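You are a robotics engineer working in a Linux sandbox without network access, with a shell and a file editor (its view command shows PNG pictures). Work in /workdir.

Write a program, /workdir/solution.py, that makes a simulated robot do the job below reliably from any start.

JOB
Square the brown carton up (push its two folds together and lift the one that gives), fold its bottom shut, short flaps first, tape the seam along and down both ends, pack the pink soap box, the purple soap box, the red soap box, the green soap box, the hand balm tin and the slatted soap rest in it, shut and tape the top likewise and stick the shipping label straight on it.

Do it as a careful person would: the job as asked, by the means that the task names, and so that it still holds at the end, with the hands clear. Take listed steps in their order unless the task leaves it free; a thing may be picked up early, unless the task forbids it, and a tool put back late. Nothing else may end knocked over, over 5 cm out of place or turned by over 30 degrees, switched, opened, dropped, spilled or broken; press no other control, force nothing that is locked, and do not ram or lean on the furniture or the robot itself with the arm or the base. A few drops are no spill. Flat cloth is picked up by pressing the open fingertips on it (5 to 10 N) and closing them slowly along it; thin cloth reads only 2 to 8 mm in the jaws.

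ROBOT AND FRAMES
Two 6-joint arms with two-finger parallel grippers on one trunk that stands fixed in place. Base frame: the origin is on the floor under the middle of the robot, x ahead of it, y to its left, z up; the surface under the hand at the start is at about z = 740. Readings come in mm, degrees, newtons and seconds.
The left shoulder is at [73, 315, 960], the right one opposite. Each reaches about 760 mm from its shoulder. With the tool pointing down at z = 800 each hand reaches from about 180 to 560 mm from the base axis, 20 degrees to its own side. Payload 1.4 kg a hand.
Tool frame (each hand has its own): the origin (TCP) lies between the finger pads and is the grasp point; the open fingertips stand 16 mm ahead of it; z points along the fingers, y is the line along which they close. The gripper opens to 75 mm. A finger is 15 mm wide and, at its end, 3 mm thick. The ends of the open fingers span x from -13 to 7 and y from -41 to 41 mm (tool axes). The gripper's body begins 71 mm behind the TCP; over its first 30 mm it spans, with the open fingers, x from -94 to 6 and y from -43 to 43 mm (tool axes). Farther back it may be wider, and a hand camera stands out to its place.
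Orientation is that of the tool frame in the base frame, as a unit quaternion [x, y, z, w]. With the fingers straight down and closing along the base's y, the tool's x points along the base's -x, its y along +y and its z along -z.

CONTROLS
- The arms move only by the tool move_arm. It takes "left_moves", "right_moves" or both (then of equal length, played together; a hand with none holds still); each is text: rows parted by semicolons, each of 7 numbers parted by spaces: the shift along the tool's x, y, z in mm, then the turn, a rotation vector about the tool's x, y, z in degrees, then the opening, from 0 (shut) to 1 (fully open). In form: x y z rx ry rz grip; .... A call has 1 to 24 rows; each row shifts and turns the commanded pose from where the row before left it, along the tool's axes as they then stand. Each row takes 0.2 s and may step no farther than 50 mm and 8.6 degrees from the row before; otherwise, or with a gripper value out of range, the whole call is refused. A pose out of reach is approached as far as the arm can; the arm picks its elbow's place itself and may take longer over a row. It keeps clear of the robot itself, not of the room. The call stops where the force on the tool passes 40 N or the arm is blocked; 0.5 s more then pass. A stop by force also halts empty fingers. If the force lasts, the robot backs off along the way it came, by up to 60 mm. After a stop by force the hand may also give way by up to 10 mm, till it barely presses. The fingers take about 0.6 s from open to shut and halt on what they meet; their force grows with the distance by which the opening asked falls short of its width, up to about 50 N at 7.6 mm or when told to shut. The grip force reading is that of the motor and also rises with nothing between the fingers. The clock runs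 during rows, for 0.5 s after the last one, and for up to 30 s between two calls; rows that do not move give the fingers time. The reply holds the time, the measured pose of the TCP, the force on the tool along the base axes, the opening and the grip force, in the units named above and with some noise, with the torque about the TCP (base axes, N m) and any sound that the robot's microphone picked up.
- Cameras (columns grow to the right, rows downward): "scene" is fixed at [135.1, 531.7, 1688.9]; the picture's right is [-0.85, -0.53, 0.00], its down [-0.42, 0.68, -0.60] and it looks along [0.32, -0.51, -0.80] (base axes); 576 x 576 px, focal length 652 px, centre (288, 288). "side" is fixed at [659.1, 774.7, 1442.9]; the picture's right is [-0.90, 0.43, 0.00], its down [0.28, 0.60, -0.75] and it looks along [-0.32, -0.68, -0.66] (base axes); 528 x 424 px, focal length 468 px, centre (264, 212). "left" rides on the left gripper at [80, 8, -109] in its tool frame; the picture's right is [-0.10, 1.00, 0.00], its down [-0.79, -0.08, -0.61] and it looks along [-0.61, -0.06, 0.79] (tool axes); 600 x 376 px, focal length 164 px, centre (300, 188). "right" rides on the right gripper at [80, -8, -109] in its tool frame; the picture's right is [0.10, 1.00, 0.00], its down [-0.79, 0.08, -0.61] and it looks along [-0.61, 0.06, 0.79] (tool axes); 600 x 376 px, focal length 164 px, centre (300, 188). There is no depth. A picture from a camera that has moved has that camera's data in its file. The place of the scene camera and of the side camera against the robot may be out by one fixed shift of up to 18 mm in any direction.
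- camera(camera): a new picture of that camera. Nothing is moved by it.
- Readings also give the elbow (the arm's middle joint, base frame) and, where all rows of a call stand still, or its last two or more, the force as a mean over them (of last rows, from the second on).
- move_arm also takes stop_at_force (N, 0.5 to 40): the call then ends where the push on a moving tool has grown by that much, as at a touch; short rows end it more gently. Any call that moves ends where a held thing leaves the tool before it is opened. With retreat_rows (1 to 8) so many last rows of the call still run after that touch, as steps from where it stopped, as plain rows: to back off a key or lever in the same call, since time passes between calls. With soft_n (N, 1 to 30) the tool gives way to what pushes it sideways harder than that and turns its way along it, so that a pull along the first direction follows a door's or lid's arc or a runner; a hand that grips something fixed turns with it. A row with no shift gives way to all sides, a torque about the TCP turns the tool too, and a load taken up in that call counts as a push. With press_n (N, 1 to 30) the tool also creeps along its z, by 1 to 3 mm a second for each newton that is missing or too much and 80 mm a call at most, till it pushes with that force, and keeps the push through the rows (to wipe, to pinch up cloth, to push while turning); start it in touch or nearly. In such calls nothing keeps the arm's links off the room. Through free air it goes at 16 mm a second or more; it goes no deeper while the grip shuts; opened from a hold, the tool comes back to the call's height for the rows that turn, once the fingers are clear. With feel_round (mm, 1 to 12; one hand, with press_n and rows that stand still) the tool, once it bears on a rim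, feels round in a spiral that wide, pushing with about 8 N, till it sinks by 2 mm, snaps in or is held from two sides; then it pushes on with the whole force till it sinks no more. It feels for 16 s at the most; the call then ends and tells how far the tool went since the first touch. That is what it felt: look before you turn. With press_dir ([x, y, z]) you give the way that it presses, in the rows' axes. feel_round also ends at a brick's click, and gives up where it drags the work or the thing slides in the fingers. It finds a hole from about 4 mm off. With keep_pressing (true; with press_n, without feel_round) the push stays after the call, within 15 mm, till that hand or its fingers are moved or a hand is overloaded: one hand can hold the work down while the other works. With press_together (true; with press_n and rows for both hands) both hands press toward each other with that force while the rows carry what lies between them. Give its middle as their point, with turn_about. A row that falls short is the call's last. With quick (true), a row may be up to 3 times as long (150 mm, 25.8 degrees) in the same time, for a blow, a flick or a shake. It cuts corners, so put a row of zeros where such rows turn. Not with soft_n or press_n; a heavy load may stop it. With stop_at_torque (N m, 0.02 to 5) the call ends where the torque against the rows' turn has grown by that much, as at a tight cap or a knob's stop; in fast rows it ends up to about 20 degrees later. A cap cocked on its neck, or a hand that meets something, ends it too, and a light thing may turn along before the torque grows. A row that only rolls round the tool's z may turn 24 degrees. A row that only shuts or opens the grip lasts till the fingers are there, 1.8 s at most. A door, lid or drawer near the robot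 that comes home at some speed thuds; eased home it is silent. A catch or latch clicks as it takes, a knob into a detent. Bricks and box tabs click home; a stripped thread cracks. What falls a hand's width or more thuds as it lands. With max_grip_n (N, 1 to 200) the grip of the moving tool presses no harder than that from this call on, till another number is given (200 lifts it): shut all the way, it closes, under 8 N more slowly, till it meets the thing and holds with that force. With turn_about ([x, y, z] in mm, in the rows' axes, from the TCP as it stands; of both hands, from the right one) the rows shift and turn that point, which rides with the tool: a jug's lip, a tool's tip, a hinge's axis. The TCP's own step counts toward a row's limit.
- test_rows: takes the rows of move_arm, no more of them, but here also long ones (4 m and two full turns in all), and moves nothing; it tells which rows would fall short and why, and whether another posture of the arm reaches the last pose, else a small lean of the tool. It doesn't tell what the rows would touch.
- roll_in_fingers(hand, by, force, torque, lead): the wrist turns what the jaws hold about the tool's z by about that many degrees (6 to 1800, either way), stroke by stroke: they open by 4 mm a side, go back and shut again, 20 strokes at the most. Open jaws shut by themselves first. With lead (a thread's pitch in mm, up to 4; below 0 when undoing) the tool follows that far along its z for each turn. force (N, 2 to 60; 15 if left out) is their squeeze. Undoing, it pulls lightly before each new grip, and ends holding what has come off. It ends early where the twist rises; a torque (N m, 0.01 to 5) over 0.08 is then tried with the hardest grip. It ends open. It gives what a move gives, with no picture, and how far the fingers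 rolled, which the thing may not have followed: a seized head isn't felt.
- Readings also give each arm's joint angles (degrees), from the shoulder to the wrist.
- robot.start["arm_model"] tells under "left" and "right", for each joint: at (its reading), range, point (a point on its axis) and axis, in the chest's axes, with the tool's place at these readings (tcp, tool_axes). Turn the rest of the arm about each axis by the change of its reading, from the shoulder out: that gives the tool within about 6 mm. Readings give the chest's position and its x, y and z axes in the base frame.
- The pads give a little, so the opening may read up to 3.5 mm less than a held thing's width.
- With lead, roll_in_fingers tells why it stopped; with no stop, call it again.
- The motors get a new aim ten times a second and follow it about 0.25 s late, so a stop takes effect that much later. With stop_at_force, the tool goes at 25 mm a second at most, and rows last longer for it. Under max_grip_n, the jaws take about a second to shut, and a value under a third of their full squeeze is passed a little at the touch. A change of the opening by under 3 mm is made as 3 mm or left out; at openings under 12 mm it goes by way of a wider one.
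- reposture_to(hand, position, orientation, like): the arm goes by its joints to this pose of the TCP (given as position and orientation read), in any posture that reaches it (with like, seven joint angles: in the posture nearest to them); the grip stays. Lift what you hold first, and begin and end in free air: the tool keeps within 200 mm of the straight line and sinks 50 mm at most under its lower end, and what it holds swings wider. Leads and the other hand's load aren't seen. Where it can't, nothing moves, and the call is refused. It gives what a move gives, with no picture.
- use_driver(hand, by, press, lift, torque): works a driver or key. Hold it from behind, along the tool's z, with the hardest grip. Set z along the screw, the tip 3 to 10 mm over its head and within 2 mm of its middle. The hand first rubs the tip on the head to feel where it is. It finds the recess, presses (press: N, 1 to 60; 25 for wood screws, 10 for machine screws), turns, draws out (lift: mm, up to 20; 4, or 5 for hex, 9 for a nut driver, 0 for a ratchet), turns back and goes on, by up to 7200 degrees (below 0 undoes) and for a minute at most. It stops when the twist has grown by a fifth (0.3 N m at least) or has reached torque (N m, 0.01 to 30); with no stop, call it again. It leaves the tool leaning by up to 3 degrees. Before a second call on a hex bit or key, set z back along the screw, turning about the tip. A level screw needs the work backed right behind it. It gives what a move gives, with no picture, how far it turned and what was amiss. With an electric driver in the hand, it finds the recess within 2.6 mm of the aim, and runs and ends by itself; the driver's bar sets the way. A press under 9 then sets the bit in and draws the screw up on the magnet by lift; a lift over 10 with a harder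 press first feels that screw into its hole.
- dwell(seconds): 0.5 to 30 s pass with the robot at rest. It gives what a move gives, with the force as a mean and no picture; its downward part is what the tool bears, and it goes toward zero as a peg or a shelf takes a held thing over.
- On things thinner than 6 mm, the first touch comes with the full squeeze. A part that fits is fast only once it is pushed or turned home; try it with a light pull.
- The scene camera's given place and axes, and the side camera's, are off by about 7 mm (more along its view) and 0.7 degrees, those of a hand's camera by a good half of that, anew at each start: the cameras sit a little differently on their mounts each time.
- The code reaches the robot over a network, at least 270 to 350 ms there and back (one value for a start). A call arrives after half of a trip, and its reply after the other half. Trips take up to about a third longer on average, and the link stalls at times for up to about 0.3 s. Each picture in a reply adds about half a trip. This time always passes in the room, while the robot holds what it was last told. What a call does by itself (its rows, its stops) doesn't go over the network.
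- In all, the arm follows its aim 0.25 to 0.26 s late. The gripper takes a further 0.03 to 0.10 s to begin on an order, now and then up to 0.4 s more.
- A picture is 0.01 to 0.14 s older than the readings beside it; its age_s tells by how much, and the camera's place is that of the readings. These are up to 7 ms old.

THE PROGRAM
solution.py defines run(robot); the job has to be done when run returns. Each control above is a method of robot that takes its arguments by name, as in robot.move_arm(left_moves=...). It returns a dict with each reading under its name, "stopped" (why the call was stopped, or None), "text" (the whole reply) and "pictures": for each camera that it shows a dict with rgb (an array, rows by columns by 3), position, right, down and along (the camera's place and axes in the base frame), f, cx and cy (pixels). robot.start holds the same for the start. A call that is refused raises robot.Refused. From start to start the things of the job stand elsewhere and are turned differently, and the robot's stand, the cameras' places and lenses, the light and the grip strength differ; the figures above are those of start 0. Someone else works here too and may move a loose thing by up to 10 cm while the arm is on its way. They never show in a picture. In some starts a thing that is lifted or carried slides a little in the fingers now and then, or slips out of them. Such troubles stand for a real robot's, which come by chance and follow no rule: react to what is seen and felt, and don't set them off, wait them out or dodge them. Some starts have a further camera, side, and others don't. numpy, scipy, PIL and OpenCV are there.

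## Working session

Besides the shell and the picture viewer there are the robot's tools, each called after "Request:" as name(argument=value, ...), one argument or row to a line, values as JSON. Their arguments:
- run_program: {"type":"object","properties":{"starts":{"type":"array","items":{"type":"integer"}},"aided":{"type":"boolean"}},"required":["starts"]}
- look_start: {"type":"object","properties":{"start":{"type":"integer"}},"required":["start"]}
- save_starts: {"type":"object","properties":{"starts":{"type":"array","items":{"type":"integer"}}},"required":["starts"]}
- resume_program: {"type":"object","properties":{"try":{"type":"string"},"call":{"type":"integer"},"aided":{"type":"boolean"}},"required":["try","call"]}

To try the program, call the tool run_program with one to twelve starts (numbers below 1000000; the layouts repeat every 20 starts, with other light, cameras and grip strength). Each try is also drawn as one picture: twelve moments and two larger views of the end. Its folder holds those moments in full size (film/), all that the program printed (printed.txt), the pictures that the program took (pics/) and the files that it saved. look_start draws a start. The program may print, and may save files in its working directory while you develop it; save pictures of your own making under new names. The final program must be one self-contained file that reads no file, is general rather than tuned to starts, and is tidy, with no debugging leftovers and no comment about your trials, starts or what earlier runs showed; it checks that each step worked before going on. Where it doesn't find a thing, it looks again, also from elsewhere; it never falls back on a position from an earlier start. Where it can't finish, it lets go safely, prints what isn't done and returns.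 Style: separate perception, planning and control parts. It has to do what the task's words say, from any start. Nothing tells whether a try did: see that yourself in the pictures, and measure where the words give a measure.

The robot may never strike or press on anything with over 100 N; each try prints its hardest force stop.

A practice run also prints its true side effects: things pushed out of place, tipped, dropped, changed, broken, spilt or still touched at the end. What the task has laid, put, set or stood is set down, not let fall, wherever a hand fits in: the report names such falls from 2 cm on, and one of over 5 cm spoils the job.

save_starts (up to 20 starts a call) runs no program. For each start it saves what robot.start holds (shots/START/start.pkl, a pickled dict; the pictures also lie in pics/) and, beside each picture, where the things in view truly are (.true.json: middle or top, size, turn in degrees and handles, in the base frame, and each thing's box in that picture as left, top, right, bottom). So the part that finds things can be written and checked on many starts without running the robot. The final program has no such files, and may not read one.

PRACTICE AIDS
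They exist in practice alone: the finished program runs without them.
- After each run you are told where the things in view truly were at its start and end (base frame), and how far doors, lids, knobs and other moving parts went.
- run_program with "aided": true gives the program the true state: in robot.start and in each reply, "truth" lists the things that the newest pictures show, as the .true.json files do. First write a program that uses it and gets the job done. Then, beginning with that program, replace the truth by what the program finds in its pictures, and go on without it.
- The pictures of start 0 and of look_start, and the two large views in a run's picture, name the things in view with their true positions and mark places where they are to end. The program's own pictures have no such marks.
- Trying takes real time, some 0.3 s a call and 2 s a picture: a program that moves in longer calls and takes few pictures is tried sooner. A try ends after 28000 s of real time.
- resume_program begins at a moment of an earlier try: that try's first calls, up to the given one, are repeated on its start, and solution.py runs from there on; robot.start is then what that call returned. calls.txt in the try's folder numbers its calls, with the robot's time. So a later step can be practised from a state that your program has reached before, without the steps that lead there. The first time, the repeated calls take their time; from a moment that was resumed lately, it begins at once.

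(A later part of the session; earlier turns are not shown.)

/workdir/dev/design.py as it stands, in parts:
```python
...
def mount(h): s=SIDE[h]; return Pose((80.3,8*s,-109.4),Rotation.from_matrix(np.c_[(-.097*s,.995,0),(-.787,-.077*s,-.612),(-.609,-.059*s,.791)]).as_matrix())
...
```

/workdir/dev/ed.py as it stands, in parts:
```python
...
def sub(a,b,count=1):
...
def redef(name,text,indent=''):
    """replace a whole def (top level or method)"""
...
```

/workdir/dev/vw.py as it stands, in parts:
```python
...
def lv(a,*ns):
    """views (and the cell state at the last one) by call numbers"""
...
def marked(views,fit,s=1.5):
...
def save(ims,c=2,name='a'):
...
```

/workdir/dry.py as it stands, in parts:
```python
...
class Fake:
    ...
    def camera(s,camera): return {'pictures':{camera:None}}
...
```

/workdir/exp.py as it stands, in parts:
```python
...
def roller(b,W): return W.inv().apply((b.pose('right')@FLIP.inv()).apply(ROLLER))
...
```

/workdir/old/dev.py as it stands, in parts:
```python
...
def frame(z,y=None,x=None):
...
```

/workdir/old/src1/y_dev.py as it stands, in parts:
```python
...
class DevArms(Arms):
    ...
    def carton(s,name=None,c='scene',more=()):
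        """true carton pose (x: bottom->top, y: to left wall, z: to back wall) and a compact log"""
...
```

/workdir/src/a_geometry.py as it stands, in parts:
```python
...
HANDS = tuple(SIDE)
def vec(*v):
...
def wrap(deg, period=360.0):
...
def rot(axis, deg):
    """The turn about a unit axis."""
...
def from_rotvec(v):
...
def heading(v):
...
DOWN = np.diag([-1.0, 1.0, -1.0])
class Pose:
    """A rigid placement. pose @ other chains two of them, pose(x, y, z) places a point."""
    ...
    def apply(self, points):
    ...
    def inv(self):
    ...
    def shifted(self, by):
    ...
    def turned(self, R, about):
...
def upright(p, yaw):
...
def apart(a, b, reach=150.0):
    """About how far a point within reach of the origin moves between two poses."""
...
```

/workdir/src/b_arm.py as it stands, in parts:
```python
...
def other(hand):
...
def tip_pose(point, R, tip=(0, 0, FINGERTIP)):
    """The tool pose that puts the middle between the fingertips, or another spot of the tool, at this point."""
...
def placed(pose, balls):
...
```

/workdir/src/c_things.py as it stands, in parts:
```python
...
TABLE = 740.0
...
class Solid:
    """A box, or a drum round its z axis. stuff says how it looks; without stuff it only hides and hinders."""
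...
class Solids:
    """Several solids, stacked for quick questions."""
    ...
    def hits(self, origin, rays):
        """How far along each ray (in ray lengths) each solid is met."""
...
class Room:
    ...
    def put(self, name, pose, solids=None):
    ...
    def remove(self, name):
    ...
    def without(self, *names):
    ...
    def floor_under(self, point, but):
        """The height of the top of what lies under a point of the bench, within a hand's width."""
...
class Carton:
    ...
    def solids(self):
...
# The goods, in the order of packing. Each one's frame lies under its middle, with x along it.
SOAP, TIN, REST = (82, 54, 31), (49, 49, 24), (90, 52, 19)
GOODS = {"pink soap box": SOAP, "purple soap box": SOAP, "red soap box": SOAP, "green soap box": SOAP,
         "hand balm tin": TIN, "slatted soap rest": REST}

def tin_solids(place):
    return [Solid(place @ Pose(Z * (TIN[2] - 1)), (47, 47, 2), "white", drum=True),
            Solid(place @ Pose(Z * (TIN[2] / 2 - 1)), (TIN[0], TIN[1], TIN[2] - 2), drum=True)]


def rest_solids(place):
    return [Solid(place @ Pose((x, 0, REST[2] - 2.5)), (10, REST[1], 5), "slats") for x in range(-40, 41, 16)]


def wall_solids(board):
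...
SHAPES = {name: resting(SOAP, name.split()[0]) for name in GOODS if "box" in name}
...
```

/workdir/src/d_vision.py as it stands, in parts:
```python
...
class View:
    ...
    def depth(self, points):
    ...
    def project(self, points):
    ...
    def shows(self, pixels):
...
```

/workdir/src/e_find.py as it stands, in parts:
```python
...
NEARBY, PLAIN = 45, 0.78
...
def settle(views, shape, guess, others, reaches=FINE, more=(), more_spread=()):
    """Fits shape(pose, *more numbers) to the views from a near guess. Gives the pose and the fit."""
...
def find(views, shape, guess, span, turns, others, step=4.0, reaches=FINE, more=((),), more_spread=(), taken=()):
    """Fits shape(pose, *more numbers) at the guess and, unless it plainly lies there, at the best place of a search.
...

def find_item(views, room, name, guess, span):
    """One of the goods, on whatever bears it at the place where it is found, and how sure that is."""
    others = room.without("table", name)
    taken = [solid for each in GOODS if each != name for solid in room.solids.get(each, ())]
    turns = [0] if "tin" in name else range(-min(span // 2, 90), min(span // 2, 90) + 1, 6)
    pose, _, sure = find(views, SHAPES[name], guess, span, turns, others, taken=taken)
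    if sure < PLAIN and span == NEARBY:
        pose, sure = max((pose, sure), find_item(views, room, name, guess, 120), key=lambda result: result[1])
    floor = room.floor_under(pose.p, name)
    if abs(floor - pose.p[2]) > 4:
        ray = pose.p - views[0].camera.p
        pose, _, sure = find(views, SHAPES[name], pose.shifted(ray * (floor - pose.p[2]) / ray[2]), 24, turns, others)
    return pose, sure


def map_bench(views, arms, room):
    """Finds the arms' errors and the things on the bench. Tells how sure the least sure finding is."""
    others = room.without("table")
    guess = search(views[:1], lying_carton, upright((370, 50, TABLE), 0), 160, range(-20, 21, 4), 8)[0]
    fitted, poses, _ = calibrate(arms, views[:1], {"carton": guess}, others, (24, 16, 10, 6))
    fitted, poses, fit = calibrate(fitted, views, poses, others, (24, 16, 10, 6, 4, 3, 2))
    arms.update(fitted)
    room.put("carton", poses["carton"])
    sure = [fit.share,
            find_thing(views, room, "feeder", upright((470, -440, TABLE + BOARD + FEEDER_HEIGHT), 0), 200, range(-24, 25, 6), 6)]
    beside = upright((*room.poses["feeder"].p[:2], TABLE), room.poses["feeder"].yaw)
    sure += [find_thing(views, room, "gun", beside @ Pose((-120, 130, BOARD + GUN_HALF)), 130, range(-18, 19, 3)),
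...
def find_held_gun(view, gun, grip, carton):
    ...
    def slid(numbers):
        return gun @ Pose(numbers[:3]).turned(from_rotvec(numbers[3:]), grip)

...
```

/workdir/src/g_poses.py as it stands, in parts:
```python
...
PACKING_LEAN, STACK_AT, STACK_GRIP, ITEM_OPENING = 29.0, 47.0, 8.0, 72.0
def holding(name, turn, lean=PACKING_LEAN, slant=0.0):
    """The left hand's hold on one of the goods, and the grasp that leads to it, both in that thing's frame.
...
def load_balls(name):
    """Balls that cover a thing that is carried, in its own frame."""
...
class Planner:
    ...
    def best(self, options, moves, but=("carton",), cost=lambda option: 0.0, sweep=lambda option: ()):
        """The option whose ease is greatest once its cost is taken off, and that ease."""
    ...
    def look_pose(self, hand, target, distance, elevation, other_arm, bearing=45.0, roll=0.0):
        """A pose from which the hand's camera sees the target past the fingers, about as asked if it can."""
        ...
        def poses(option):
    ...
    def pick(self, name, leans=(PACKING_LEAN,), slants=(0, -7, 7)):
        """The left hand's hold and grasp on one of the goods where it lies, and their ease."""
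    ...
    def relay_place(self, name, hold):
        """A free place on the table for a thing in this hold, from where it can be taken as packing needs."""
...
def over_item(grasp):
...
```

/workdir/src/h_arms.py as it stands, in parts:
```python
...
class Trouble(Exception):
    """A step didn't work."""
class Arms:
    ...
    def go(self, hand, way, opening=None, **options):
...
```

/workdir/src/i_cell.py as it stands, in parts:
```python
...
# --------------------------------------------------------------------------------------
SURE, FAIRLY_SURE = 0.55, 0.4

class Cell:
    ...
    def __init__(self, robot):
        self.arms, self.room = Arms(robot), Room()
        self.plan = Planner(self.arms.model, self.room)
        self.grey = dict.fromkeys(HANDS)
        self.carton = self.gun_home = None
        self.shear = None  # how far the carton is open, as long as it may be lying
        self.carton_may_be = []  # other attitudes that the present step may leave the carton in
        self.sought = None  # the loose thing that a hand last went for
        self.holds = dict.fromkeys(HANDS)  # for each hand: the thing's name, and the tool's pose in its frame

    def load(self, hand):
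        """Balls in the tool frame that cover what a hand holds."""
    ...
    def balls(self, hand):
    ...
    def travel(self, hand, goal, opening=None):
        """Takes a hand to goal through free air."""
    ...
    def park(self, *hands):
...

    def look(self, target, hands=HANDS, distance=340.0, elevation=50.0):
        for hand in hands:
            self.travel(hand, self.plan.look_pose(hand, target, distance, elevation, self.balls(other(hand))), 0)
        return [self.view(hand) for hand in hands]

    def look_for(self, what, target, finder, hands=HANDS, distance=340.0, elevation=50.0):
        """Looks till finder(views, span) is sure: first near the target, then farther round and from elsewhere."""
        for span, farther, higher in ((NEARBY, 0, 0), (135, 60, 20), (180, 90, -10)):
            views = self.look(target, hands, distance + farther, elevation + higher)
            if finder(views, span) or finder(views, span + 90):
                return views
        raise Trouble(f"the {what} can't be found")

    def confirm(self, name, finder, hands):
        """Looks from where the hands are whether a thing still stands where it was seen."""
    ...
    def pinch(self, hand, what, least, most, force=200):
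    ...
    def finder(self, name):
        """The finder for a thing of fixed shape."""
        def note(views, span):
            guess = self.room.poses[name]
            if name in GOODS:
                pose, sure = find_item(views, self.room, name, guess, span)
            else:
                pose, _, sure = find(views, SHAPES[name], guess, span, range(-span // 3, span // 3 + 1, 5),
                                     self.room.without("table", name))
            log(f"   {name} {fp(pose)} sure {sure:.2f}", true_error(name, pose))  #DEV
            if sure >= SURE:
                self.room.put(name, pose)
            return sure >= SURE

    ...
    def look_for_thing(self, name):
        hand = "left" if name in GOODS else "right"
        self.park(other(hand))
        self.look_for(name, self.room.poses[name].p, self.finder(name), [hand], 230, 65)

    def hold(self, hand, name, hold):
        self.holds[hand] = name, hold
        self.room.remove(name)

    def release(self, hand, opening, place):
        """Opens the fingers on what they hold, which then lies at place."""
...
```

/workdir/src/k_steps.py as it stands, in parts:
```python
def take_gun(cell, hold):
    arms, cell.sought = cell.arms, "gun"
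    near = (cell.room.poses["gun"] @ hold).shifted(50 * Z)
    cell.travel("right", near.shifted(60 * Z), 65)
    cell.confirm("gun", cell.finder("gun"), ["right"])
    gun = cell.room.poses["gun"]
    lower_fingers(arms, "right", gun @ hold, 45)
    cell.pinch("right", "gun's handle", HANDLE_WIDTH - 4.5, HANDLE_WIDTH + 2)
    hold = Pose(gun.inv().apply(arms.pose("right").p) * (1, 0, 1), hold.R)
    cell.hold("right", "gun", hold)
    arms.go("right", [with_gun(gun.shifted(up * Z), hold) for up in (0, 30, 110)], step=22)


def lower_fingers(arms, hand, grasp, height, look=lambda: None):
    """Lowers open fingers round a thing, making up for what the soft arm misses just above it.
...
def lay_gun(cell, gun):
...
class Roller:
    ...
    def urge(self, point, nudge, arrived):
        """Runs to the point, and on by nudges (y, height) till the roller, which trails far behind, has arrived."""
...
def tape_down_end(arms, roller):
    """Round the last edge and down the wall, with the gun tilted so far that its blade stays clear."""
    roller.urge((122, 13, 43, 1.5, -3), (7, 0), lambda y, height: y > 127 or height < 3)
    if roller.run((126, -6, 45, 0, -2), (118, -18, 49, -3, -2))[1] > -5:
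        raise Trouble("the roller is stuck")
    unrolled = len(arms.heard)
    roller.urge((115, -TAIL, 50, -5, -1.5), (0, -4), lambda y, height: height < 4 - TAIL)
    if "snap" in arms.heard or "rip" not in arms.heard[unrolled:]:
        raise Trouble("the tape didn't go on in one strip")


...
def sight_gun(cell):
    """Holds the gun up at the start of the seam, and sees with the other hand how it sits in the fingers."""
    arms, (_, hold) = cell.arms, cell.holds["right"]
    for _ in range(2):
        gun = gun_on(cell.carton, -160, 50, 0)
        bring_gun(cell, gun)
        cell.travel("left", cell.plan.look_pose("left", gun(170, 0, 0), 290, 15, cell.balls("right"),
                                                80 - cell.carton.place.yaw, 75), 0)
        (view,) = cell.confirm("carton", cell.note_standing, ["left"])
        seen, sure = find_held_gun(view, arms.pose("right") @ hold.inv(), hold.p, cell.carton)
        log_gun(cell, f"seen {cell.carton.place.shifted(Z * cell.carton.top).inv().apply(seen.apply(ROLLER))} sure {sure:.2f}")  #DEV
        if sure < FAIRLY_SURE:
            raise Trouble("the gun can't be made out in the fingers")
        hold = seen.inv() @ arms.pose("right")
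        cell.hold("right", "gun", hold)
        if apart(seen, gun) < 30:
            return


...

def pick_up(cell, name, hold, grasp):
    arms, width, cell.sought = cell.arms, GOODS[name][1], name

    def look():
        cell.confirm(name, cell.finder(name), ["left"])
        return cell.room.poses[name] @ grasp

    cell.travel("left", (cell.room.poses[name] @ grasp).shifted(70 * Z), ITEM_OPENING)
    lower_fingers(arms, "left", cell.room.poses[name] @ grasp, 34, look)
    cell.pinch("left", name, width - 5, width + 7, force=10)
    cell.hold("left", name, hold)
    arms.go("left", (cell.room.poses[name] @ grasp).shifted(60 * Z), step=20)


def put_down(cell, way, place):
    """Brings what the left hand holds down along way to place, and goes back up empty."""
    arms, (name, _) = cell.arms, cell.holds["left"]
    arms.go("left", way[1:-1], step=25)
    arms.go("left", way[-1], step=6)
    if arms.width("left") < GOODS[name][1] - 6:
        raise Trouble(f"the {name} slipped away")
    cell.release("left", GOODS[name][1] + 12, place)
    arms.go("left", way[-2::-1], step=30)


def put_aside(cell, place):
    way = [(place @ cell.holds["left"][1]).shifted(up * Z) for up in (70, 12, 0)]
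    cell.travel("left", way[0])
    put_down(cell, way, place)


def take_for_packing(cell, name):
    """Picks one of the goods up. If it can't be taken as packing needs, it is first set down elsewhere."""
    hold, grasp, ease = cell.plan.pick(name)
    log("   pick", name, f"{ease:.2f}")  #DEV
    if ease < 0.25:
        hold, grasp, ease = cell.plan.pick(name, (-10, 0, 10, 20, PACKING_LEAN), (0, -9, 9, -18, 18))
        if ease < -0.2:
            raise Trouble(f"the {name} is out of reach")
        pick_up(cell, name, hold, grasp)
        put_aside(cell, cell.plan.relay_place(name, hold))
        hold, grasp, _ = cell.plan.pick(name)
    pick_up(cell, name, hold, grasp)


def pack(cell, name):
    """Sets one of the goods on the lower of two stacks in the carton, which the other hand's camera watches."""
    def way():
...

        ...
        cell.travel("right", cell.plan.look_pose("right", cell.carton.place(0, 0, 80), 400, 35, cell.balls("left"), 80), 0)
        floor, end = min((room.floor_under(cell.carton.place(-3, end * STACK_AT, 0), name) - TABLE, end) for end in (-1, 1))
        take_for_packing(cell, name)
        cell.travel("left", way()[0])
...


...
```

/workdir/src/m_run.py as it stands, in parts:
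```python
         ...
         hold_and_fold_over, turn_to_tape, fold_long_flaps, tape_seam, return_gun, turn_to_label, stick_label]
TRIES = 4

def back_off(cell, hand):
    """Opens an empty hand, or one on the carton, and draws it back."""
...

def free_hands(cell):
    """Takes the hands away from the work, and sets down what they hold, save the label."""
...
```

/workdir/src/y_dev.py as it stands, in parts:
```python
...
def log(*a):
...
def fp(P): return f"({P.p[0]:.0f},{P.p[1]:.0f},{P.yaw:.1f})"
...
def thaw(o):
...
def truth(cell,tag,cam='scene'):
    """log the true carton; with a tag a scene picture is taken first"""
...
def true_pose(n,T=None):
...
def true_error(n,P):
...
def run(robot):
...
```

```bash
cd /workdir && ./lg 84 44 "== 13" | grep -v "^ standing\|TRUE  " | cut -c1-160 | head -8; cat > tmp/e1.py <<'E'
exec(open('/workdir/dev/ed.py').read())
# ---- things
sub('''def tin_solids(place):''','''def attitudes(name):
    """One of the goods lying flat, on a side and on an end, seen from the spot under its middle."""
    length, width, height = GOODS[name]
    return [Pose(), Pose((0, -height / 2, width / 2), rot(X, -90)),
            Pose((0, -height / 2, length / 2), rot(X, -90) @ rot(Z, 90))]


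def on_edge(pose):
    return pose.R[2, 2] < 0.7


def footing(name, pose):
    """The spot under the middle of one of the goods, with y the way in which the fingers take it, and its height."""
    height = np.abs(pose.R[2]) @ GOODS[name]
    across = pose.R[:, 2 if on_edge(pose) else 1]
    return upright(pose(0, 0, GOODS[name][2] / 2) - height / 2 * Z, heading(across) - 90), height


def tin_solids(place):''')
# ---- find
redef('find_item','''def find_item(views, room, name, guess, span):
    """One of the goods in the attitude of guess, on whatever bears it where it is found, and how sure that is."""
    def shape(spot):
        return SHAPES[name](spot @ attitude)

    start, _ = footing(name, guess)
    attitude, others = start.inv() @ guess, room.without("table", name)
    taken = [solid for each in GOODS if each != name for solid in room.solids.get(each, ())]
    turns = [0] if "tin" in name and not on_edge(guess) else range(-min(span // 2, 90), min(span // 2, 90) + 1, 6)
    spot, _, sure = find(views, shape, start, span, turns, others, taken=taken)
    if sure < PLAIN and span == NEARBY:
        spot, _, sure = max((spot, (), sure), find(views, shape, start, 120, turns, others, taken=taken),
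                            key=lambda result: result[2])
    floor = room.floor_under(spot.p, name)
    if abs(floor - spot.p[2]) > 4:
        ray = spot.p - views[0].camera.p
        spot, _, sure = find(views, shape, spot.shifted(ray * (floor - spot.p[2]) / ray[2]), 24, turns, others)
    return spot @ attitude, sure


def find_strayed(views, room, name, guess, span):
    """One of the goods that may have fallen, however it has come to rest, and how sure that is."""
    spot, _ = footing(name, guess)
    found = [find_item(views, room, name, spot @ attitude, span + 135) for attitude in attitudes(name)]
    return max(found, key=lambda result: result[1] - 0.1 * on_edge(result[0]))
''')
# ---- cell
redef('finder','''    def finder(self, name, strayed=False):
        """The finder for a thing of fixed shape."""
        def note(views, span):
            guess = self.room.poses[name]
            if name in GOODS:
                pose, sure = (find_strayed if strayed else find_item)(views, self.room, name, guess, span)
            else:
                pose, _, sure = find(views, SHAPES[name], guess, span, range(-span // 3, span // 3 + 1, 5),
                                     self.room.without("table", name))
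            log(f"   {name} {fp(pose)} z{pose.p[2]-TABLE:.0f} up{pose.R[2,2]:.0f} sure {sure:.2f}", true_error(name, pose))  #DEV
            if sure >= SURE:
                self.room.put(name, pose)
            return sure >= SURE

        return note
''','    ')
sub('''self.finder(name), [hand], 230, 65)''','''self.finder(name, strayed=True), [hand], 230, 65)''')
sub('''        self.holds[hand] = name, hold
        self.room.remove(name)
''','''        self.holds[hand], self.gripped[hand] = (name, hold), self.arms.width(hand)
        self.room.remove(name)

    def has_lost(self, hand):
        """Whether what a hand held has slipped out of it."""
        told = f"({hand} hand): the held thing left the tool" in (self.arms.reading["stopped"] or "")
        return bool(self.holds[hand]) and (told or self.arms.width(hand) < self.gripped[hand] - 6)
''')
sub('''        self.holds = dict.fromkeys(HANDS)  # for each hand: the thing's name, and the tool's pose in its frame
''','''        self.holds = dict.fromkeys(HANDS)  # for each hand: the thing's name, and the tool's pose in its frame
        self.gripped = dict.fromkeys(HANDS, 0.0)  # and how wide the thing was in the fingers
''')
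# ---- run
redef('free_hands','''def note_loss(cell, hand):
    """Expects what has slipped out of a hand to lie under the last stretch of its way."""
    name, hold = cell.holds[hand]
    taken, lost = cell.room.poses[name], cell.arms.pose(hand) @ hold.inv()
    print(f"The {name} slipped out of the fingers.")
    cell.release(hand, 30, taken.shifted((lost.p - taken.p) * (0.6, 0.6, 0)))
    if name == "label":
        cell.room.remove(name)


def free_hands(cell):
    """Takes the hands away from the work, and sets down what they hold, save the label.
    The gun goes first, while the left hand may still hold the carton against the pull of the tape."""
    for hand in [hand for hand in HANDS if cell.has_lost(hand)]:
        note_loss(cell, hand)
    if cell.holds["right"] and cell.holds["right"][0] == "gun":
        lay_gun(cell, cell.room.poses["gun"])
    for hand in HANDS:
        if not cell.holds[hand]:
            back_off(cell, hand)
    if cell.holds["left"]:
        cell.arms.go("left", cell.arms.pose("left").shifted(40 * Z), step=20)
        set_aside(cell)
    cell.park(*HANDS)
''')
sub('TRIES = 4','TRIES = 5')
# ---- taping
sub('''        if sure < FAIRLY_SURE:
            raise Trouble("the gun can't''','''        if sure < 0.25:
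            raise Trouble("the gun can't''')
sub('SURE, FAIRLY_SURE = 0.55, 0.4','SURE = 0.55')
sub('''    roller.urge((122, 13, 43, 1.5, -3), (7, 0), lambda y, height: y > 127 or height < 3)
    if roller.run((126, -6, 45, 0, -2), (118, -18, 49, -3, -2))[1] > -5:
        raise Trouble("the roller is stuck")
''','''    roller.higher = 0.0
    roller.urge((122, 13, 43, 1.5, -3), (7, 0), lambda y, height: y > 127 or height < 3)
    _, height = roller.run((126, -6, 45, 0, -2), (118, -18, 49, -3, -2))
    if height > -5:
        raise Trouble("the roller is stuck")
    roller.higher = max(0.0, -21 - height)
''')
# ---- goods
redef('lower_fingers','''def lower_fingers(arms, hand, grasp, height):
    """Lowers open fingers round a thing, making up for what the soft arm misses just above it."""
    arms.go(hand, grasp.shifted(height * Z), step=20)
    aim = grasp.shifted(grasp.p + height * Z - arms.pose(hand).p)
    arms.go(hand, [aim.shifted(height * Z), aim], stop_at_force=10)
    if arms.pose(hand).p[2] > grasp.p[2] + 7:
        raise Trouble("the fingers came down on something")
''')
redef('pick_up','''def pick_up(cell, name, hold, grasp):
    """Takes one of the goods by a grasp that leads to hold, both given in its own frame."""
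    arms, poses, cell.sought = cell.arms, cell.room.poses, name
    width = GOODS[name][2 if on_edge(poses[name]) else 1]
    height = cell.plan.sight_height(poses[name] @ grasp, poses[name].p)
    cell.travel("left", (poses[name] @ grasp).shifted(max(height, 70) * Z), ITEM_OPENING)
    arms.go("left", (poses[name] @ grasp).shifted(height * Z), step=20)
    cell.confirm(name, cell.finder(name), ["left"])
    lower_fingers(arms, "left", poses[name] @ grasp, 34)
    cell.pinch("left", name, width - 5, width + 7, force=10)
    cell.hold("left", name, hold)
    arms.go("left", (poses[name] @ grasp).shifted(60 * Z), step=20)
''')
sub('''    if arms.width("left") < GOODS[name][1] - 6:
        raise Trouble(f"the {name} slipped away")
    cell.release("left", GOODS[name][1] + 12, place)
''','''    if cell.has_lost("left"):
        raise Trouble(f"the {name} slipped away")
    cell.release("left", cell.gripped["left"] + 12, place)
''')
redef('put_aside','''def set_aside(cell):
    """Lays what the left hand holds flat on a free place, from where it can be taken as packing needs."""
    name, hold = cell.holds["left"]
    if on_edge(cell.room.poses[name]):
        place, way = cell.plan.tipping_place(name, hold)
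        cell.travel("left", way[0])
        put_down(cell, way, place)
        cell.look_for_thing(name)
    else:
        place = cell.plan.relay_place(name, hold)
        way = [(place @ hold).shifted(up * Z) for up in (70, 12, 0)]
        cell.travel("left", way[0])
        put_down(cell, way, place)
''')
redef('take_for_packing','''def take_for_packing(cell, name):
    """Picks one of the goods up. If it can't be taken as packing needs, it is first set down elsewhere."""
    for _ in range(3):
        hold, grasp, ease = cell.plan.pick(name)
        log("   pick", name, f"{ease:.2f}")  #DEV
        if ease > 0.25 and not on_edge(cell.room.poses[name]):
            return pick_up(cell, name, hold, grasp)
        hold, grasp, ease = cell.plan.pick(name, (-10, 0, 10, 20, PACKING_LEAN), (0, -9, 9, -18, 18), (0, -22, 22))
        if ease < -0.7:
            break
        pick_up(cell, name, hold, grasp)
        set_aside(cell)
    raise Trouble(f"the {name} is out of reach")
''')
sub('''        floor, end = min((room.floor_under(cell.carton.place(-3, end * STACK_AT, 0), name) - TABLE, end) for end in (-1, 1))
''','''        floor, end = min((cell.plan.stack_height(cell.carton, end, name), end) for end in (-1, 1))
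''')
# ---- poses
redef('holding','''def holding(name, turn, lean=PACKING_LEAN, slant=0.0, along=0.0, height=None):
    """The left hand's hold on one of the goods, and the grasp that leads to it, both seen from the spot under it.
    A grasp slanted across the thing reaches farther; the thing comes straight between the pads as they close."""
    level = height - 22 if height else 3.5 + GOODS[name][2] / 5
    tips = vec((STACK_GRIP * lean / PACKING_LEAN + along) * ("tin" not in name), 0, level + 0.35 * abs(slant))
    return [upright((0, 0, 0), turn) @ tip_pose(tips, rot(X, aslant) @ rot(Y, -lean) @ DOWN) for aslant in (0, slant)]


def tipping(name, pose, hold, spot, side):
    """The left hand's way that sets a thing held on edge down at spot, tipped so far to one side that it falls flat.
    Gives where it will lie, too."""
    stood, height = footing(name, pose)
    edge, thing = spot(0, side * GOODS[name][2] / 2, 1), spot @ stood.inv() @ pose
    tipped = (thing @ hold).turned(spot.R @ rot(X, -48 * side) @ spot.R.T, edge)
    way = [(tipped @ Pose(-60 * Z)).shifted(40 * Z), tipped @ Pose(-15 * Z), tipped]
    return upright(edge + spot.R @ (0, side * height / 2, -1), spot.yaw + 90 * (height > GOODS[name][1] + 5)), way
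''')
redef('pick','''    def pick(self, name, leans=(PACKING_LEAN,), slants=(0, -7, 7), alongs=(0,)):
        """The left hand's hold and grasp on one of the goods where it is, both in its own frame, and their ease."""
        pose = self.room.poses[name]
        spot, height = footing(name, pose)

        def holds(option):
            return [spot @ hold for hold in holding(name, *option, height * on_edge(pose))]

        turns = range(0, 360, 15) if "tin" in name and not on_edge(pose) else (0, 180)
        option, ease = self.best(itertools.product(turns, leans, slants, alongs), lambda o: over_item(holds(o)[1]),
                                 but=(name, "goods board"),
                                 cost=lambda o: abs(wrap(spot.yaw + o[0] + 10)) / 1000 + abs(o[2]) / 25 + abs(o[3]) / 50)
        return *(pose.inv() @ hold for hold in holds(option)), ease

    def sight_height(self, grasp, point):
        """From how high above a grasp the left camera sees round the point, past the robot's own body."""
        body = Solids(self.room.solids["robot"])
        for height in range(34, 200, 25):
            eye = grasp.shifted(height * Z).apply(self.arms["left"].mount.p)
            if body.hits(eye, np.array([point - eye, point - eye - 35 * X])).min() > 1:
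                break
        return height

    def stack_height(self, carton, end, but):
        """How high over the table the next of the goods will lie at this end of the carton."""
        return max(self.room.floor_under(carton.place(x - 3, y + end * STACK_AT, 0), but)
                   for x in (-20, 0, 20) for y in (-25, 0, 25)) - TABLE

    def tipping_place(self, name, hold):
        """A free place on the table to tip over a thing that is held on edge: where it will lie, and the hand's way."""
        def tipped(option):
            return tipping(name, self.room.poses[name], hold, upright((*option[:2], TABLE), option[2]), option[3])

        options = itertools.product(range(300, 541, 40), range(150, 601, 40), range(0, 360, 30), (-1, 1))
        option, _ = self.best(options, lambda o: [("left", pose, 50) for pose in tipped(o)[1]], but=(name,),
                              sweep=lambda o: placed(tipped(o)[0], load_balls(name) + (0, 0, 0, 20)),
                              cost=lambda o: math.dist(o[:2], (400, 330)) / 600)
        return tipped(option)
''','    ')
sub('''from_rotvec(numbers[3:]), grip)''','''from_rotvec(numbers[3:]), grip)''')
E
python3 tmp/e1.py; cat dev/ed.py; cat src/a_geometry.py | sed -n 1,106p; cat dev/dryrun.py
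```

```text
#### 084_start44
== 13 pack the pink soap box [330] t=668.2 real 836
 pick pink soap box 0.52
 pink soap box (503,585,-69.5) sure 0.53 err [-0 0.4 -0.5] z26
 pink soap box (491,616,-69.6) sure 0.48 err [-11.7 31.4 -0.6] z26
!! [335] Trouble('the pink soap box has been moved') ['step:2308', 'pack:2295', 'take_for_packing:2282', 'pick_up:2248', 'lower_fingers:2017', 'look:2244']
 [336] TRUE trouble (396,48,-22.7) z52 up[57 0 -0.1] flaps -0 0 1 ? shear 87.6
 pink soap box (505,586,-69.2) sure 0.95 err [1.7 0.8 -0.2] z26
import glob
def sub(a,b,count=1):
    hits=[p for p in sorted(glob.glob('/workdir/src/*.py')) if a in open(p).read()]
    assert len(hits)==1,(hits,a[:80]); s=open(hits[0]).read(); assert s.count(a)==count,(s.count(a),a[:80]); open(hits[0],'w').write(s.replace(a,b))
def redef(name,text,indent=''):
    """replace a whole def (top level or method)"""
    import re
    pat=re.compile(r'^'+indent+r'(?:def|class) '+name+r'[(:].*?(?=\n+'+(r'    (?:def |@)|\n\n\n\S|\Z' if indent else r'\S|\n*\Z')+')',re.S|re.M)
    hits=[p for p in sorted(glob.glob('/workdir/src/*.py')) if pat.search(open(p).read())]
    assert len(hits)==1,(hits,name); s=open(hits[0]).read(); open(hits[0],'w').write(pat.sub(lambda m:text.strip('\n'),s,1))
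import contextlib
import copy
import functools
import itertools
import math

import cv2
import numpy as np
from scipy.spatial.distance import cdist
from scipy.spatial.transform import Rotation

# --------------------------------------------------------------------------------------
# Geometry (mm, degrees, newtons; base frame unless said otherwise)
# --------------------------------------------------------------------------------------
X, Y, Z = np.eye(3)
SIDE = {"left": 1, "right": -1}
HANDS = tuple(SIDE)


def vec(*v):
    return np.array(v, float)


def unit(v):
    return np.asarray(v, float) / np.linalg.norm(v)


def sin(deg):
    return math.sin(math.radians(deg))


def cos(deg):
    return math.cos(math.radians(deg))


def wrap(deg, period=360.0):
    return (deg + period / 2) % period - period / 2


def rot(axis, deg):
    """The turn about a unit axis."""
    return cv2.Rodrigues(axis * math.radians(deg))[0]


def rotvec(R):
    return np.degrees(Rotation.from_matrix(R).as_rotvec())


def from_rotvec(v):
    return cv2.Rodrigues(np.radians(np.asarray(v, float)))[0]


def heading(v):
    return math.degrees(math.atan2(v[1], v[0]))


def cross_matrix(v):
    return np.array([[0, -v[2], v[1]], [v[2], 0, -v[0]], [-v[1], v[0], 0]], float)


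DOWN = np.diag([-1.0, 1.0, -1.0])


class Pose:
    """A rigid placement. pose @ other chains two of them, pose(x, y, z) places a point."""

    def __init__(self, p=(0, 0, 0), R=None):
        self.p = np.array(p, float)
        self.R = np.eye(3) if R is None else np.array(R, float)

    def __matmul__(self, other):
        return Pose(self.p + self.R @ other.p, self.R @ other.R)

    def __call__(self, *point):
        return self.apply(vec(*point))

    def apply(self, points):
        return np.asarray(points, float) @ self.R.T + self.p

    def inv(self):
        return Pose(-self.R.T @ self.p, self.R.T)

    def shifted(self, by):
        return Pose(self.p + by, self.R)

    def turned(self, R, about):
        return Pose(about + R @ (self.p - about), R @ self.R)

    def toward(self, other, part):
        turn = from_rotvec(rotvec(self.R.T @ other.R) * part)
        return Pose(self.p + (other.p - self.p) * part, self.R @ turn)

    @property
    def yaw(self):
        return heading(self.R[:, 0])


def upright(p, yaw):
    return Pose(p, rot(Z, yaw))


def apart(a, b, reach=150.0):
    """About how far a point within reach of the origin moves between two poses."""
    return np.linalg.norm(a.p - b.p) + reach * math.radians(np.linalg.norm(rotvec(a.R.T @ b.R)))


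"""kinematic dry run on a layout: perfect arms, vision replaced by expectation. python3 dev/dryrun.py 3 16"""
exec(open('/workdir/dev/offline.py').read())
from dry import Fake
import glob
for _f in sorted(glob.glob('/workdir/src/[j-x]_*.py')): exec(open(_f).read().replace('raise Trouble(','Trouble(').replace('span < 340','True'))
import tools
def dry(n,verbose=False):
    global log,truth,keep_view,log_things,log_gun,log_label,true_error,find_thing,find_held_gun,tape_contrast
    log=print if verbose else (lambda *a:None); truth=keep_view=log_things=log_gun=log_label=true_error=lambda *a:None
    f=Fake(tools.load(n)); f.start['pictures']=tools.load(n)['pictures']; cell=Cell(f); r=room_of(n)
    r.solids['sheets']=[Solid(Pose((EDGE[n]+(403 if n==16 else 440),0,TABLE),rot(Y,32))@Pose((50,0,160)),(100,1400,320))]
    r.solids['wall']=wall_solids(r.poses['tool board']); cell.room.poses.update(r.poses); cell.room.solids.update(r.solids); C=r.poses['carton']; cell.set_lying(upright(C.p,wrap(C.yaw,180)),2)
    find_held_gun=lambda v,g,*a:(g,1); tape_contrast=lambda *a:np.ones(3); cell.view=lambda h:None; cell.note_lying=cell.note_standing=lambda *a:1; cell.look_for=lambda *a,**k:0; cell.finder=lambda *a:(lambda *a:1); find_thing=lambda *a:1; cell.gun_home=r.poses['gun']; cell.pinch=lambda h,w,a,b,**k:cell.arms.grip(h,(a+b)/2)
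    if 'dry_patch' in globals(): dry_patch(cell)
    cell.arms.go('left',parked('left')); cell.arms.go('right',parked('right')); out=[]
    for step in STEPS[1:]:
        f.trace=[]; t0=time.time(); n0=f.r['time_s']
        log('==',step.__name__); keep={k:r.poses[k] for k in GOODS}; step(cell); [cell.room.put(k,v) for k,v in keep.items() if step is find_goods]; O={k:Solids(v) for k,v in cell.room.solids.items() if k not in('carton','table','gun','goods') and v and k not in GOODS}; m=99; g=(99,''); gg=99
        for t in f.trace[::2]:
            P={h:cell.arms.model[h].true(Pose(t[h+'_position'],Rotation.from_quat(t[h+'_orientation']).as_matrix())) for h in HANDS}
            B={h:arm_balls(h,P[h],t[h+'_gripper_width']) for h in HANDS}; gg=min(gg,ball_gap(*B.values()))
            if verbose:
                for h in HANDS:
                    if cell.arms.model[h].margin(P[h])<3: print('  LOW',t['time_s'],h,P[h].p,cell.arms.model[h].joints(P[h]))
            for h in HANDS: m=min(m,cell.arms.model[h].margin(P[h])); g=min(g,*[(o.gap(B[h]),k) for k,o in O.items()])
        if verbose or m<4 or g[0]<(5 if g[1] in('goods board','tool board') else 8) and step is not stick_label or gg<15: out.append(f"{step.__name__[:11]} m{m:.0f} g{g[0]:.0f}{g[1][:2]} a{gg:.0f}")
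    print(n,*out,f"{f.r['time_s']:.0f}s",sep=' | ')
if __name__=='__main__':
    if os.path.exists('/workdir/dev/drypatch.py'): exec(open('/workdir/dev/drypatch.py').read())
    for n in sys.argv[1:]:
        if n!='-v': dry(int(n),'-v' in sys.argv)
```

```bash
cd /workdir && cat > tmp/e2.py <<'E'
exec(open('/workdir/dev/ed.py').read())
redef('find_item','''def find_item(views, room, name, guess, span):
    """One of the goods in the attitude of guess, on whatever bears it where it is found, and how sure that is."""
    def round_about(start, span):
        turns = [0] if "tin" in name and not on_edge(guess) else range(-min(span // 2, 90), min(span // 2, 90) + 1, 6)
        spot, _, sure = find(views, lambda spot: SHAPES[name](spot @ attitude), start, span, turns, others, taken=taken)
        return spot, sure

    start, _ = footing(name, guess)
    attitude, others = start.inv() @ guess, room.without("table", name)
    taken = [solid for each in GOODS if each != name for solid in room.solids.get(each, ())]
    spot, sure = round_about(start, span)
    if sure < PLAIN and span == NEARBY:
        spot, sure = max((spot, sure), round_about(start, 120), key=lambda result: result[1])
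    floor = room.floor_under(spot.p, name)
    if abs(floor - spot.p[2]) > 4:
        ray = spot.p - views[0].camera.p
        spot, sure = round_about(spot.shifted(ray * (floor - spot.p[2]) / ray[2]), 24)
    return spot @ attitude, sure
''')
sub('''            if sure >= SURE:
                self.room.put(name, pose)
            return sure >= SURE

        return note''','''            found = sure >= (SURE_IF_EXPECTED if apart(pose, guess) < 8 and not strayed else SURE)
            if found:
                self.room.put(name, pose)
            return found

        return note''')
sub('SURE = 0.55','SURE, SURE_IF_EXPECTED = 0.55, 0.42')
sub('''    for _ in range(3):
        hold, grasp, ease = cell.plan.pick(name)''','''    for enough in (0.25, 0, -0.2):
        hold, grasp, ease = cell.plan.pick(name)''')
sub('if ease > 0.25 and not on_edge','if ease > enough and not on_edge')
E
python3 tmp/e2.py; sed -i 's/cell.finder=lambda \*a:/cell.finder=lambda *a,**k:/' dev/dryrun.py; cat > tmp/t1.py <<'E'
exec(open('/workdir/dev/vw.py').read())
import time
for a,ns,name in (('84_45',(350,360,362,364),'pink soap box'),('84_55',(446,448,450),'slatted soap rest')):
  for n in ns:
    V,c=lv(a,n); room=c['room']; T=V[0].truth[name]; t0=time.time()
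    g=upright((*(np.array(T['centre'][:2])+(25,-20)),751),room.poses[name].yaw)
    for A in attitudes(name):
        P,s=find_item(V,room,name,g@A,180); sp,h=footing(name,P); print('   ',fp(sp),round(sp.p[2]-TABLE),round(h),f'{s:.2f}',end='')
    print('\n',a,n,T['centre'],T['yaw'],T.get('tilt'),f'{time.time()-t0:.1f}s')
E
python3 tmp/t1.py
```

```text
    (442,270,-91.9) 11 31 0.61    (428,272,-90.9) 11 54 1.00    (441,294,-23.5) 11 82 0.43
 84_45 350 [430.0, 273.0, 778.0] -60.0 90 0.8s
    (429,271,-92.7) 11 31 0.32    (430,272,-92.0) 11 54 0.80    (433,285,-77.4) 11 82 0.29
 84_45 360 [430.0, 273.0, 778.0] -60.0 90 1.0s
    (440,276,-92.0) 11 31 0.42    (431,274,-91.5) 11 54 1.00    (432,292,-92.0) 11 82 0.27
 84_45 362 [430.0, 273.0, 778.0] -60.0 90 0.9s
    (438,254,-98.3) 11 31 0.39    (431,274,-91.6) 11 54 0.86    (433,287,-81.4) 11 82 0.33
 84_45 364 [430.0, 273.0, 778.0] -60.0 90 0.6s
    (475,353,98.8) 11 19 0.69    (450,340,99.2) 11 52 0.00    (577,626,-95.2) 0 90 0.33
 84_55 446 [549.0, 486.0, 760.0] 100.0 0 1.5s
    (451,483,99.0) 11 19 0.36    (597,641,173.9) 0 52 0.60    (543,643,-177.6) 0 90 0.59
 84_55 448 [549.0, 486.0, 760.0] 100.0 0 1.5s
    (476,278,98.7) 11 19 0.56    (452,328,98.7) 11 52 0.67    (439,521,-171.1) 0 90 0.36
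 84_55 450 [549.0, 486.0, 760.0] 100.0 0 1.4s
```

```bash
cd /workdir && cat > tmp/t2.py <<'E'
exec(open('/workdir/dev/vw.py').read())
ims=[]
name='slatted soap rest'
for a,n in (('84_55',448),('84_55',450),('84_55',429),('84_55',330)):
    try: V,c=lv(a,n)
    except Exception: continue
    room=c['room']; v=V[0]; T=true_pose(name,v.truth); P=upright((*T.p[:2],751),T.yaw)
    p,fit=settle(V,SHAPES[name],P,room.without('table',name)); print(n,fp(P),fp(p),fit.share,len(fit.agrees))
    im=marked(V,fit,4)[0]; u=np.int32(v.project(P.p)*4); im=np.pad(im,((300,300),(300,300),(0,0)))[u[1]+100:u[1]+500,u[0]:u[0]+600]; ims.append(im)
save(ims)
E
ls runs/084_start55 | grep -E "^v03[0-4]" | tr '\n' ' '; python3 tmp/t2.py
```

```text
v0305_l.pkl v0306_r.pkl v0310_l.pkl v0321_l.pkl v0322_r.pkl v0326_l.pkl v0328_l.pkl v0330_l.pkl v0335_l.pkl v0341_l.pkl v0342_r.pkl v0347_l.pkl 448 (549,486,100.0) (546,486,100.0) 0.75 24
450 (549,486,100.0) (548,487,99.4) 0.6666666666666666 27
429 (551,486,99.0) (550,486,98.8) 0.5686274509803921 51
330 (551,486,99.0) (549,484,98.7) 0.868421052631579 76
```

View /workdir/tmp/a.png

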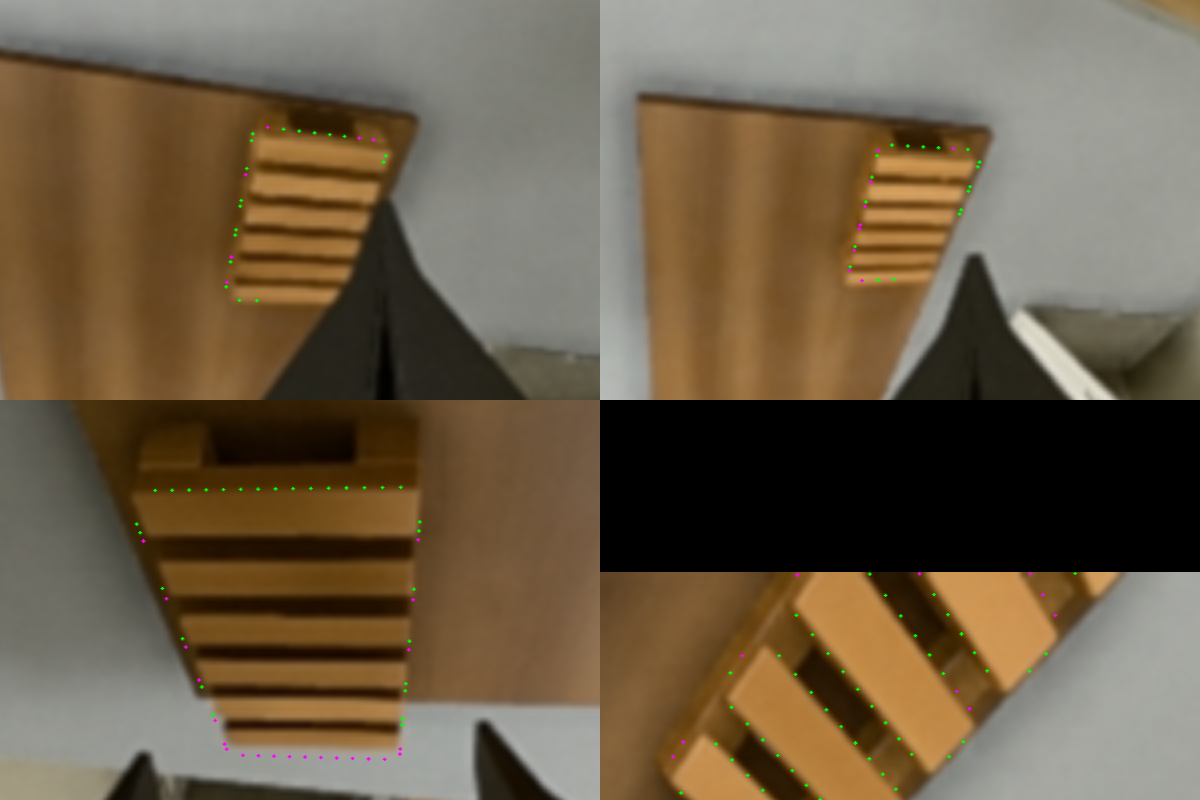

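```bash
cd /workdir && cat > tmp/t3.py <<'E'
exec(open('/workdir/dev/vw.py').read())
import sys
name='slatted soap rest'
def thin(place):
    return [Solid(place @ Pose((x, 0, REST[2] - 0.5)), (10, REST[1], 1), "slats") for x in range(-40, 41, 16)]+[Solid(place @ Pose(Z*8),(88,50,16))]
old=SHAPES[name]; res={'old':[],'thin':[]}
rng=np.random.default_rng(0)
fs=[]
for d in sorted(glob.glob('runs/08[04]_*')):
    for f in sorted(glob.glob(d+'/v0[3-5]*_l.pkl')):
        c=pickle.load(open(f,'rb'))
        if (c['step']=='find_goods' or 'rest' in c['step']) and name in c['truth']: fs.append(f)
print(len(fs))
for f in fs:
    c=pickle.load(open(f,'rb')); v=object.__new__(View); v.__dict__.update(thaw(c['view'])); room=thaw(c['state'])['cell']['room']; room.remove('goods')
    T=true_pose(name,c['truth']); P=upright(T.p-(0,0,9.3),T.yaw)
    if v.depth(P.p)<40 or v.shows(v.project(P.apply([(x,y,19) for x in(-40,0,40) for y in(-20,20)]))).sum()<4 or np.linalg.norm(v.camera.p-P.p)>380: continue
    g=upright(P.p+(*rng.uniform(-40,40,2),0),P.yaw+rng.uniform(-30,30)); o=[]
    for k,s in (('old',old),('thin',thin)):
        SHAPES[name]=s; Q,sure=find_item([v],room,name,g,180); e=np.linalg.norm((Q.p-P.p)[:2]); res[k].append((e,sure)); o.append(f'{k} {e:5.1f} {sure:.2f}')
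    if min(res[k][-1][1] for k in res)<.6 or max(res[k][-1][0] for k in res)>6: print(f[5:-4],c['step'][:8],round(np.linalg.norm(v.camera.p-P.p)),round(P.p[2]-TABLE),*o)
for k,r in res.items():
    r=np.array(r); print(k,len(r),'good',((r[:,0]<7)&(r[:,1]>=.55)).sum(),'false',((r[:,0]>=7)&(r[:,1]>=.55)).sum())
E
python3 tmp/t3.py
```

```text
52
080_start40/v0303_l find_goo 348 11 old   0.9 1.00 thin 108.9 0.80
080_start40/v0391_l pack the 252 70 old  14.9 0.67 thin   0.5 0.99
080_start42/v0378_l pack the 138 11 old   3.7 0.57 thin   3.0 0.90
080_start42/v0384_l pack the 235 11 old  15.5 0.78 thin   3.1 0.99
080_start42/v0391_l pack the 170 11 old  34.5 0.55 thin   4.0 1.00
080_start45/v0367_l find_goo 235 11 old  16.7 0.65 thin  16.8 0.83
080_start47/v0407_l pack the 250 70 old   2.2 0.58 thin   1.6 0.98
080_start56/v0396_l pack the 173 11 old   6.4 0.82 thin   5.1 1.00
080_start56/v0406_l pack the 251 70 old   2.5 0.61 thin  19.3 0.89
084_start55/v0429_l pack the 174 11 old   1.0 0.59 thin   2.5 1.00
084_start55/v0450_l pack the 374 11 old  90.6 0.15 thin  92.0 0.15
084_start55/v0456_l pack the 296 11 old  97.3 0.36 thin   2.0 0.81
084_start55/v0458_l pack the 373 11 old 104.8 0.35 thin  91.9 0.15
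old 38 good 31 false 3
thin 38 good 33 false 3
```

```bash
cd /workdir && cat > tmp/e3.py <<'E'
exec(open('/workdir/dev/ed.py').read())
redef('rest_solids','''def rest_solids(place):
    return ([Solid(place @ Pose((x * SLAT_PITCH, 0, REST[2] - 0.5)), (10, REST[1], 1), "slats") for x in np.arange(-2.5, 3)]
            + [Solid(place @ Pose(8 * Z), (88, 50, 16))])
''')
sub('SOAP, TIN, REST = (82, 54, 31), (49, 49, 24), (90, 52, 19)','SOAP, TIN, REST, SLAT_PITCH = (82, 54, 31), (49, 49, 24), (90, 52, 19), 16.0')
sub('''        spot, sure = round_about(spot.shifted(ray * (floor - spot.p[2]) / ray[2]), 24)
''','''        spot, sure = round_about(spot.shifted(ray * (floor - spot.p[2]) / ray[2]), 24)
    if "rest" in name:
        slat_off = [round_about(spot @ Pose(side * SLAT_PITCH * X), 0) for side in (-1, 1)]
        spot, sure = max((spot, sure), *slat_off, key=lambda result: result[1])
''')
sub('''    def look(self, target, hands=HANDS, distance=340.0, elevation=50.0):
        for hand in hands:
            self.travel(hand, self.plan.look_pose(hand, target, distance, elevation, self.balls(other(hand))), 0)''','''    def look(self, target, hands=HANDS, distance=340.0, elevation=50.0, bearing=45.0):
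        for hand in hands:
            self.travel(hand, self.plan.look_pose(hand, target, distance, elevation, self.balls(other(hand)), bearing), 0)''')
sub('''        for span, farther, higher in ((NEARBY, 0, 0), (135, 60, 20), (180, 90, -10)):
            views = self.look(target, hands, distance + farther, elevation + higher)''','''        for span, farther, higher, bearing in ((NEARBY, 0, 0, 45), (135, 30, 20, 20), (180, 70, -10, 70)):
            views = self.look(target, hands, distance + farther, elevation + higher, bearing)''')
E
python3 tmp/e3.py; sed -i "s/for k,s in (('old',old),('thin',thin))/for k,s in (('old',old),)/; s/res={'old':\[\],'thin':\[\]}/res={'old':[]}/" tmp/t3.py; python3 tmp/t3.py; python3 - <<'E'
exec(open('/workdir/dev/vw.py').read())
V,c=lv('80_40',303); room=c['room']; room.remove('goods'); name='slatted soap rest'
T=true_pose(name,V[0].truth); print(fp(T), list(room.solids))
E
```

```text
52
080_start40/v0303_l find_goo 348 11 old 108.9 0.80
084_start55/v0448_l pack the 298 11 old  17.6 0.88
084_start55/v0450_l pack the 374 11 old  75.6 0.21
084_start55/v0456_l pack the 296 11 old  17.7 0.89
084_start55/v0458_l pack the 373 11 old  75.1 0.19
old 38 good 33 false 3
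(582,257,4.0) ['table', 'robot', 'carton', 'feeder', 'tool board', 'goods board', 'sheets', 'wall', 'gun']
```

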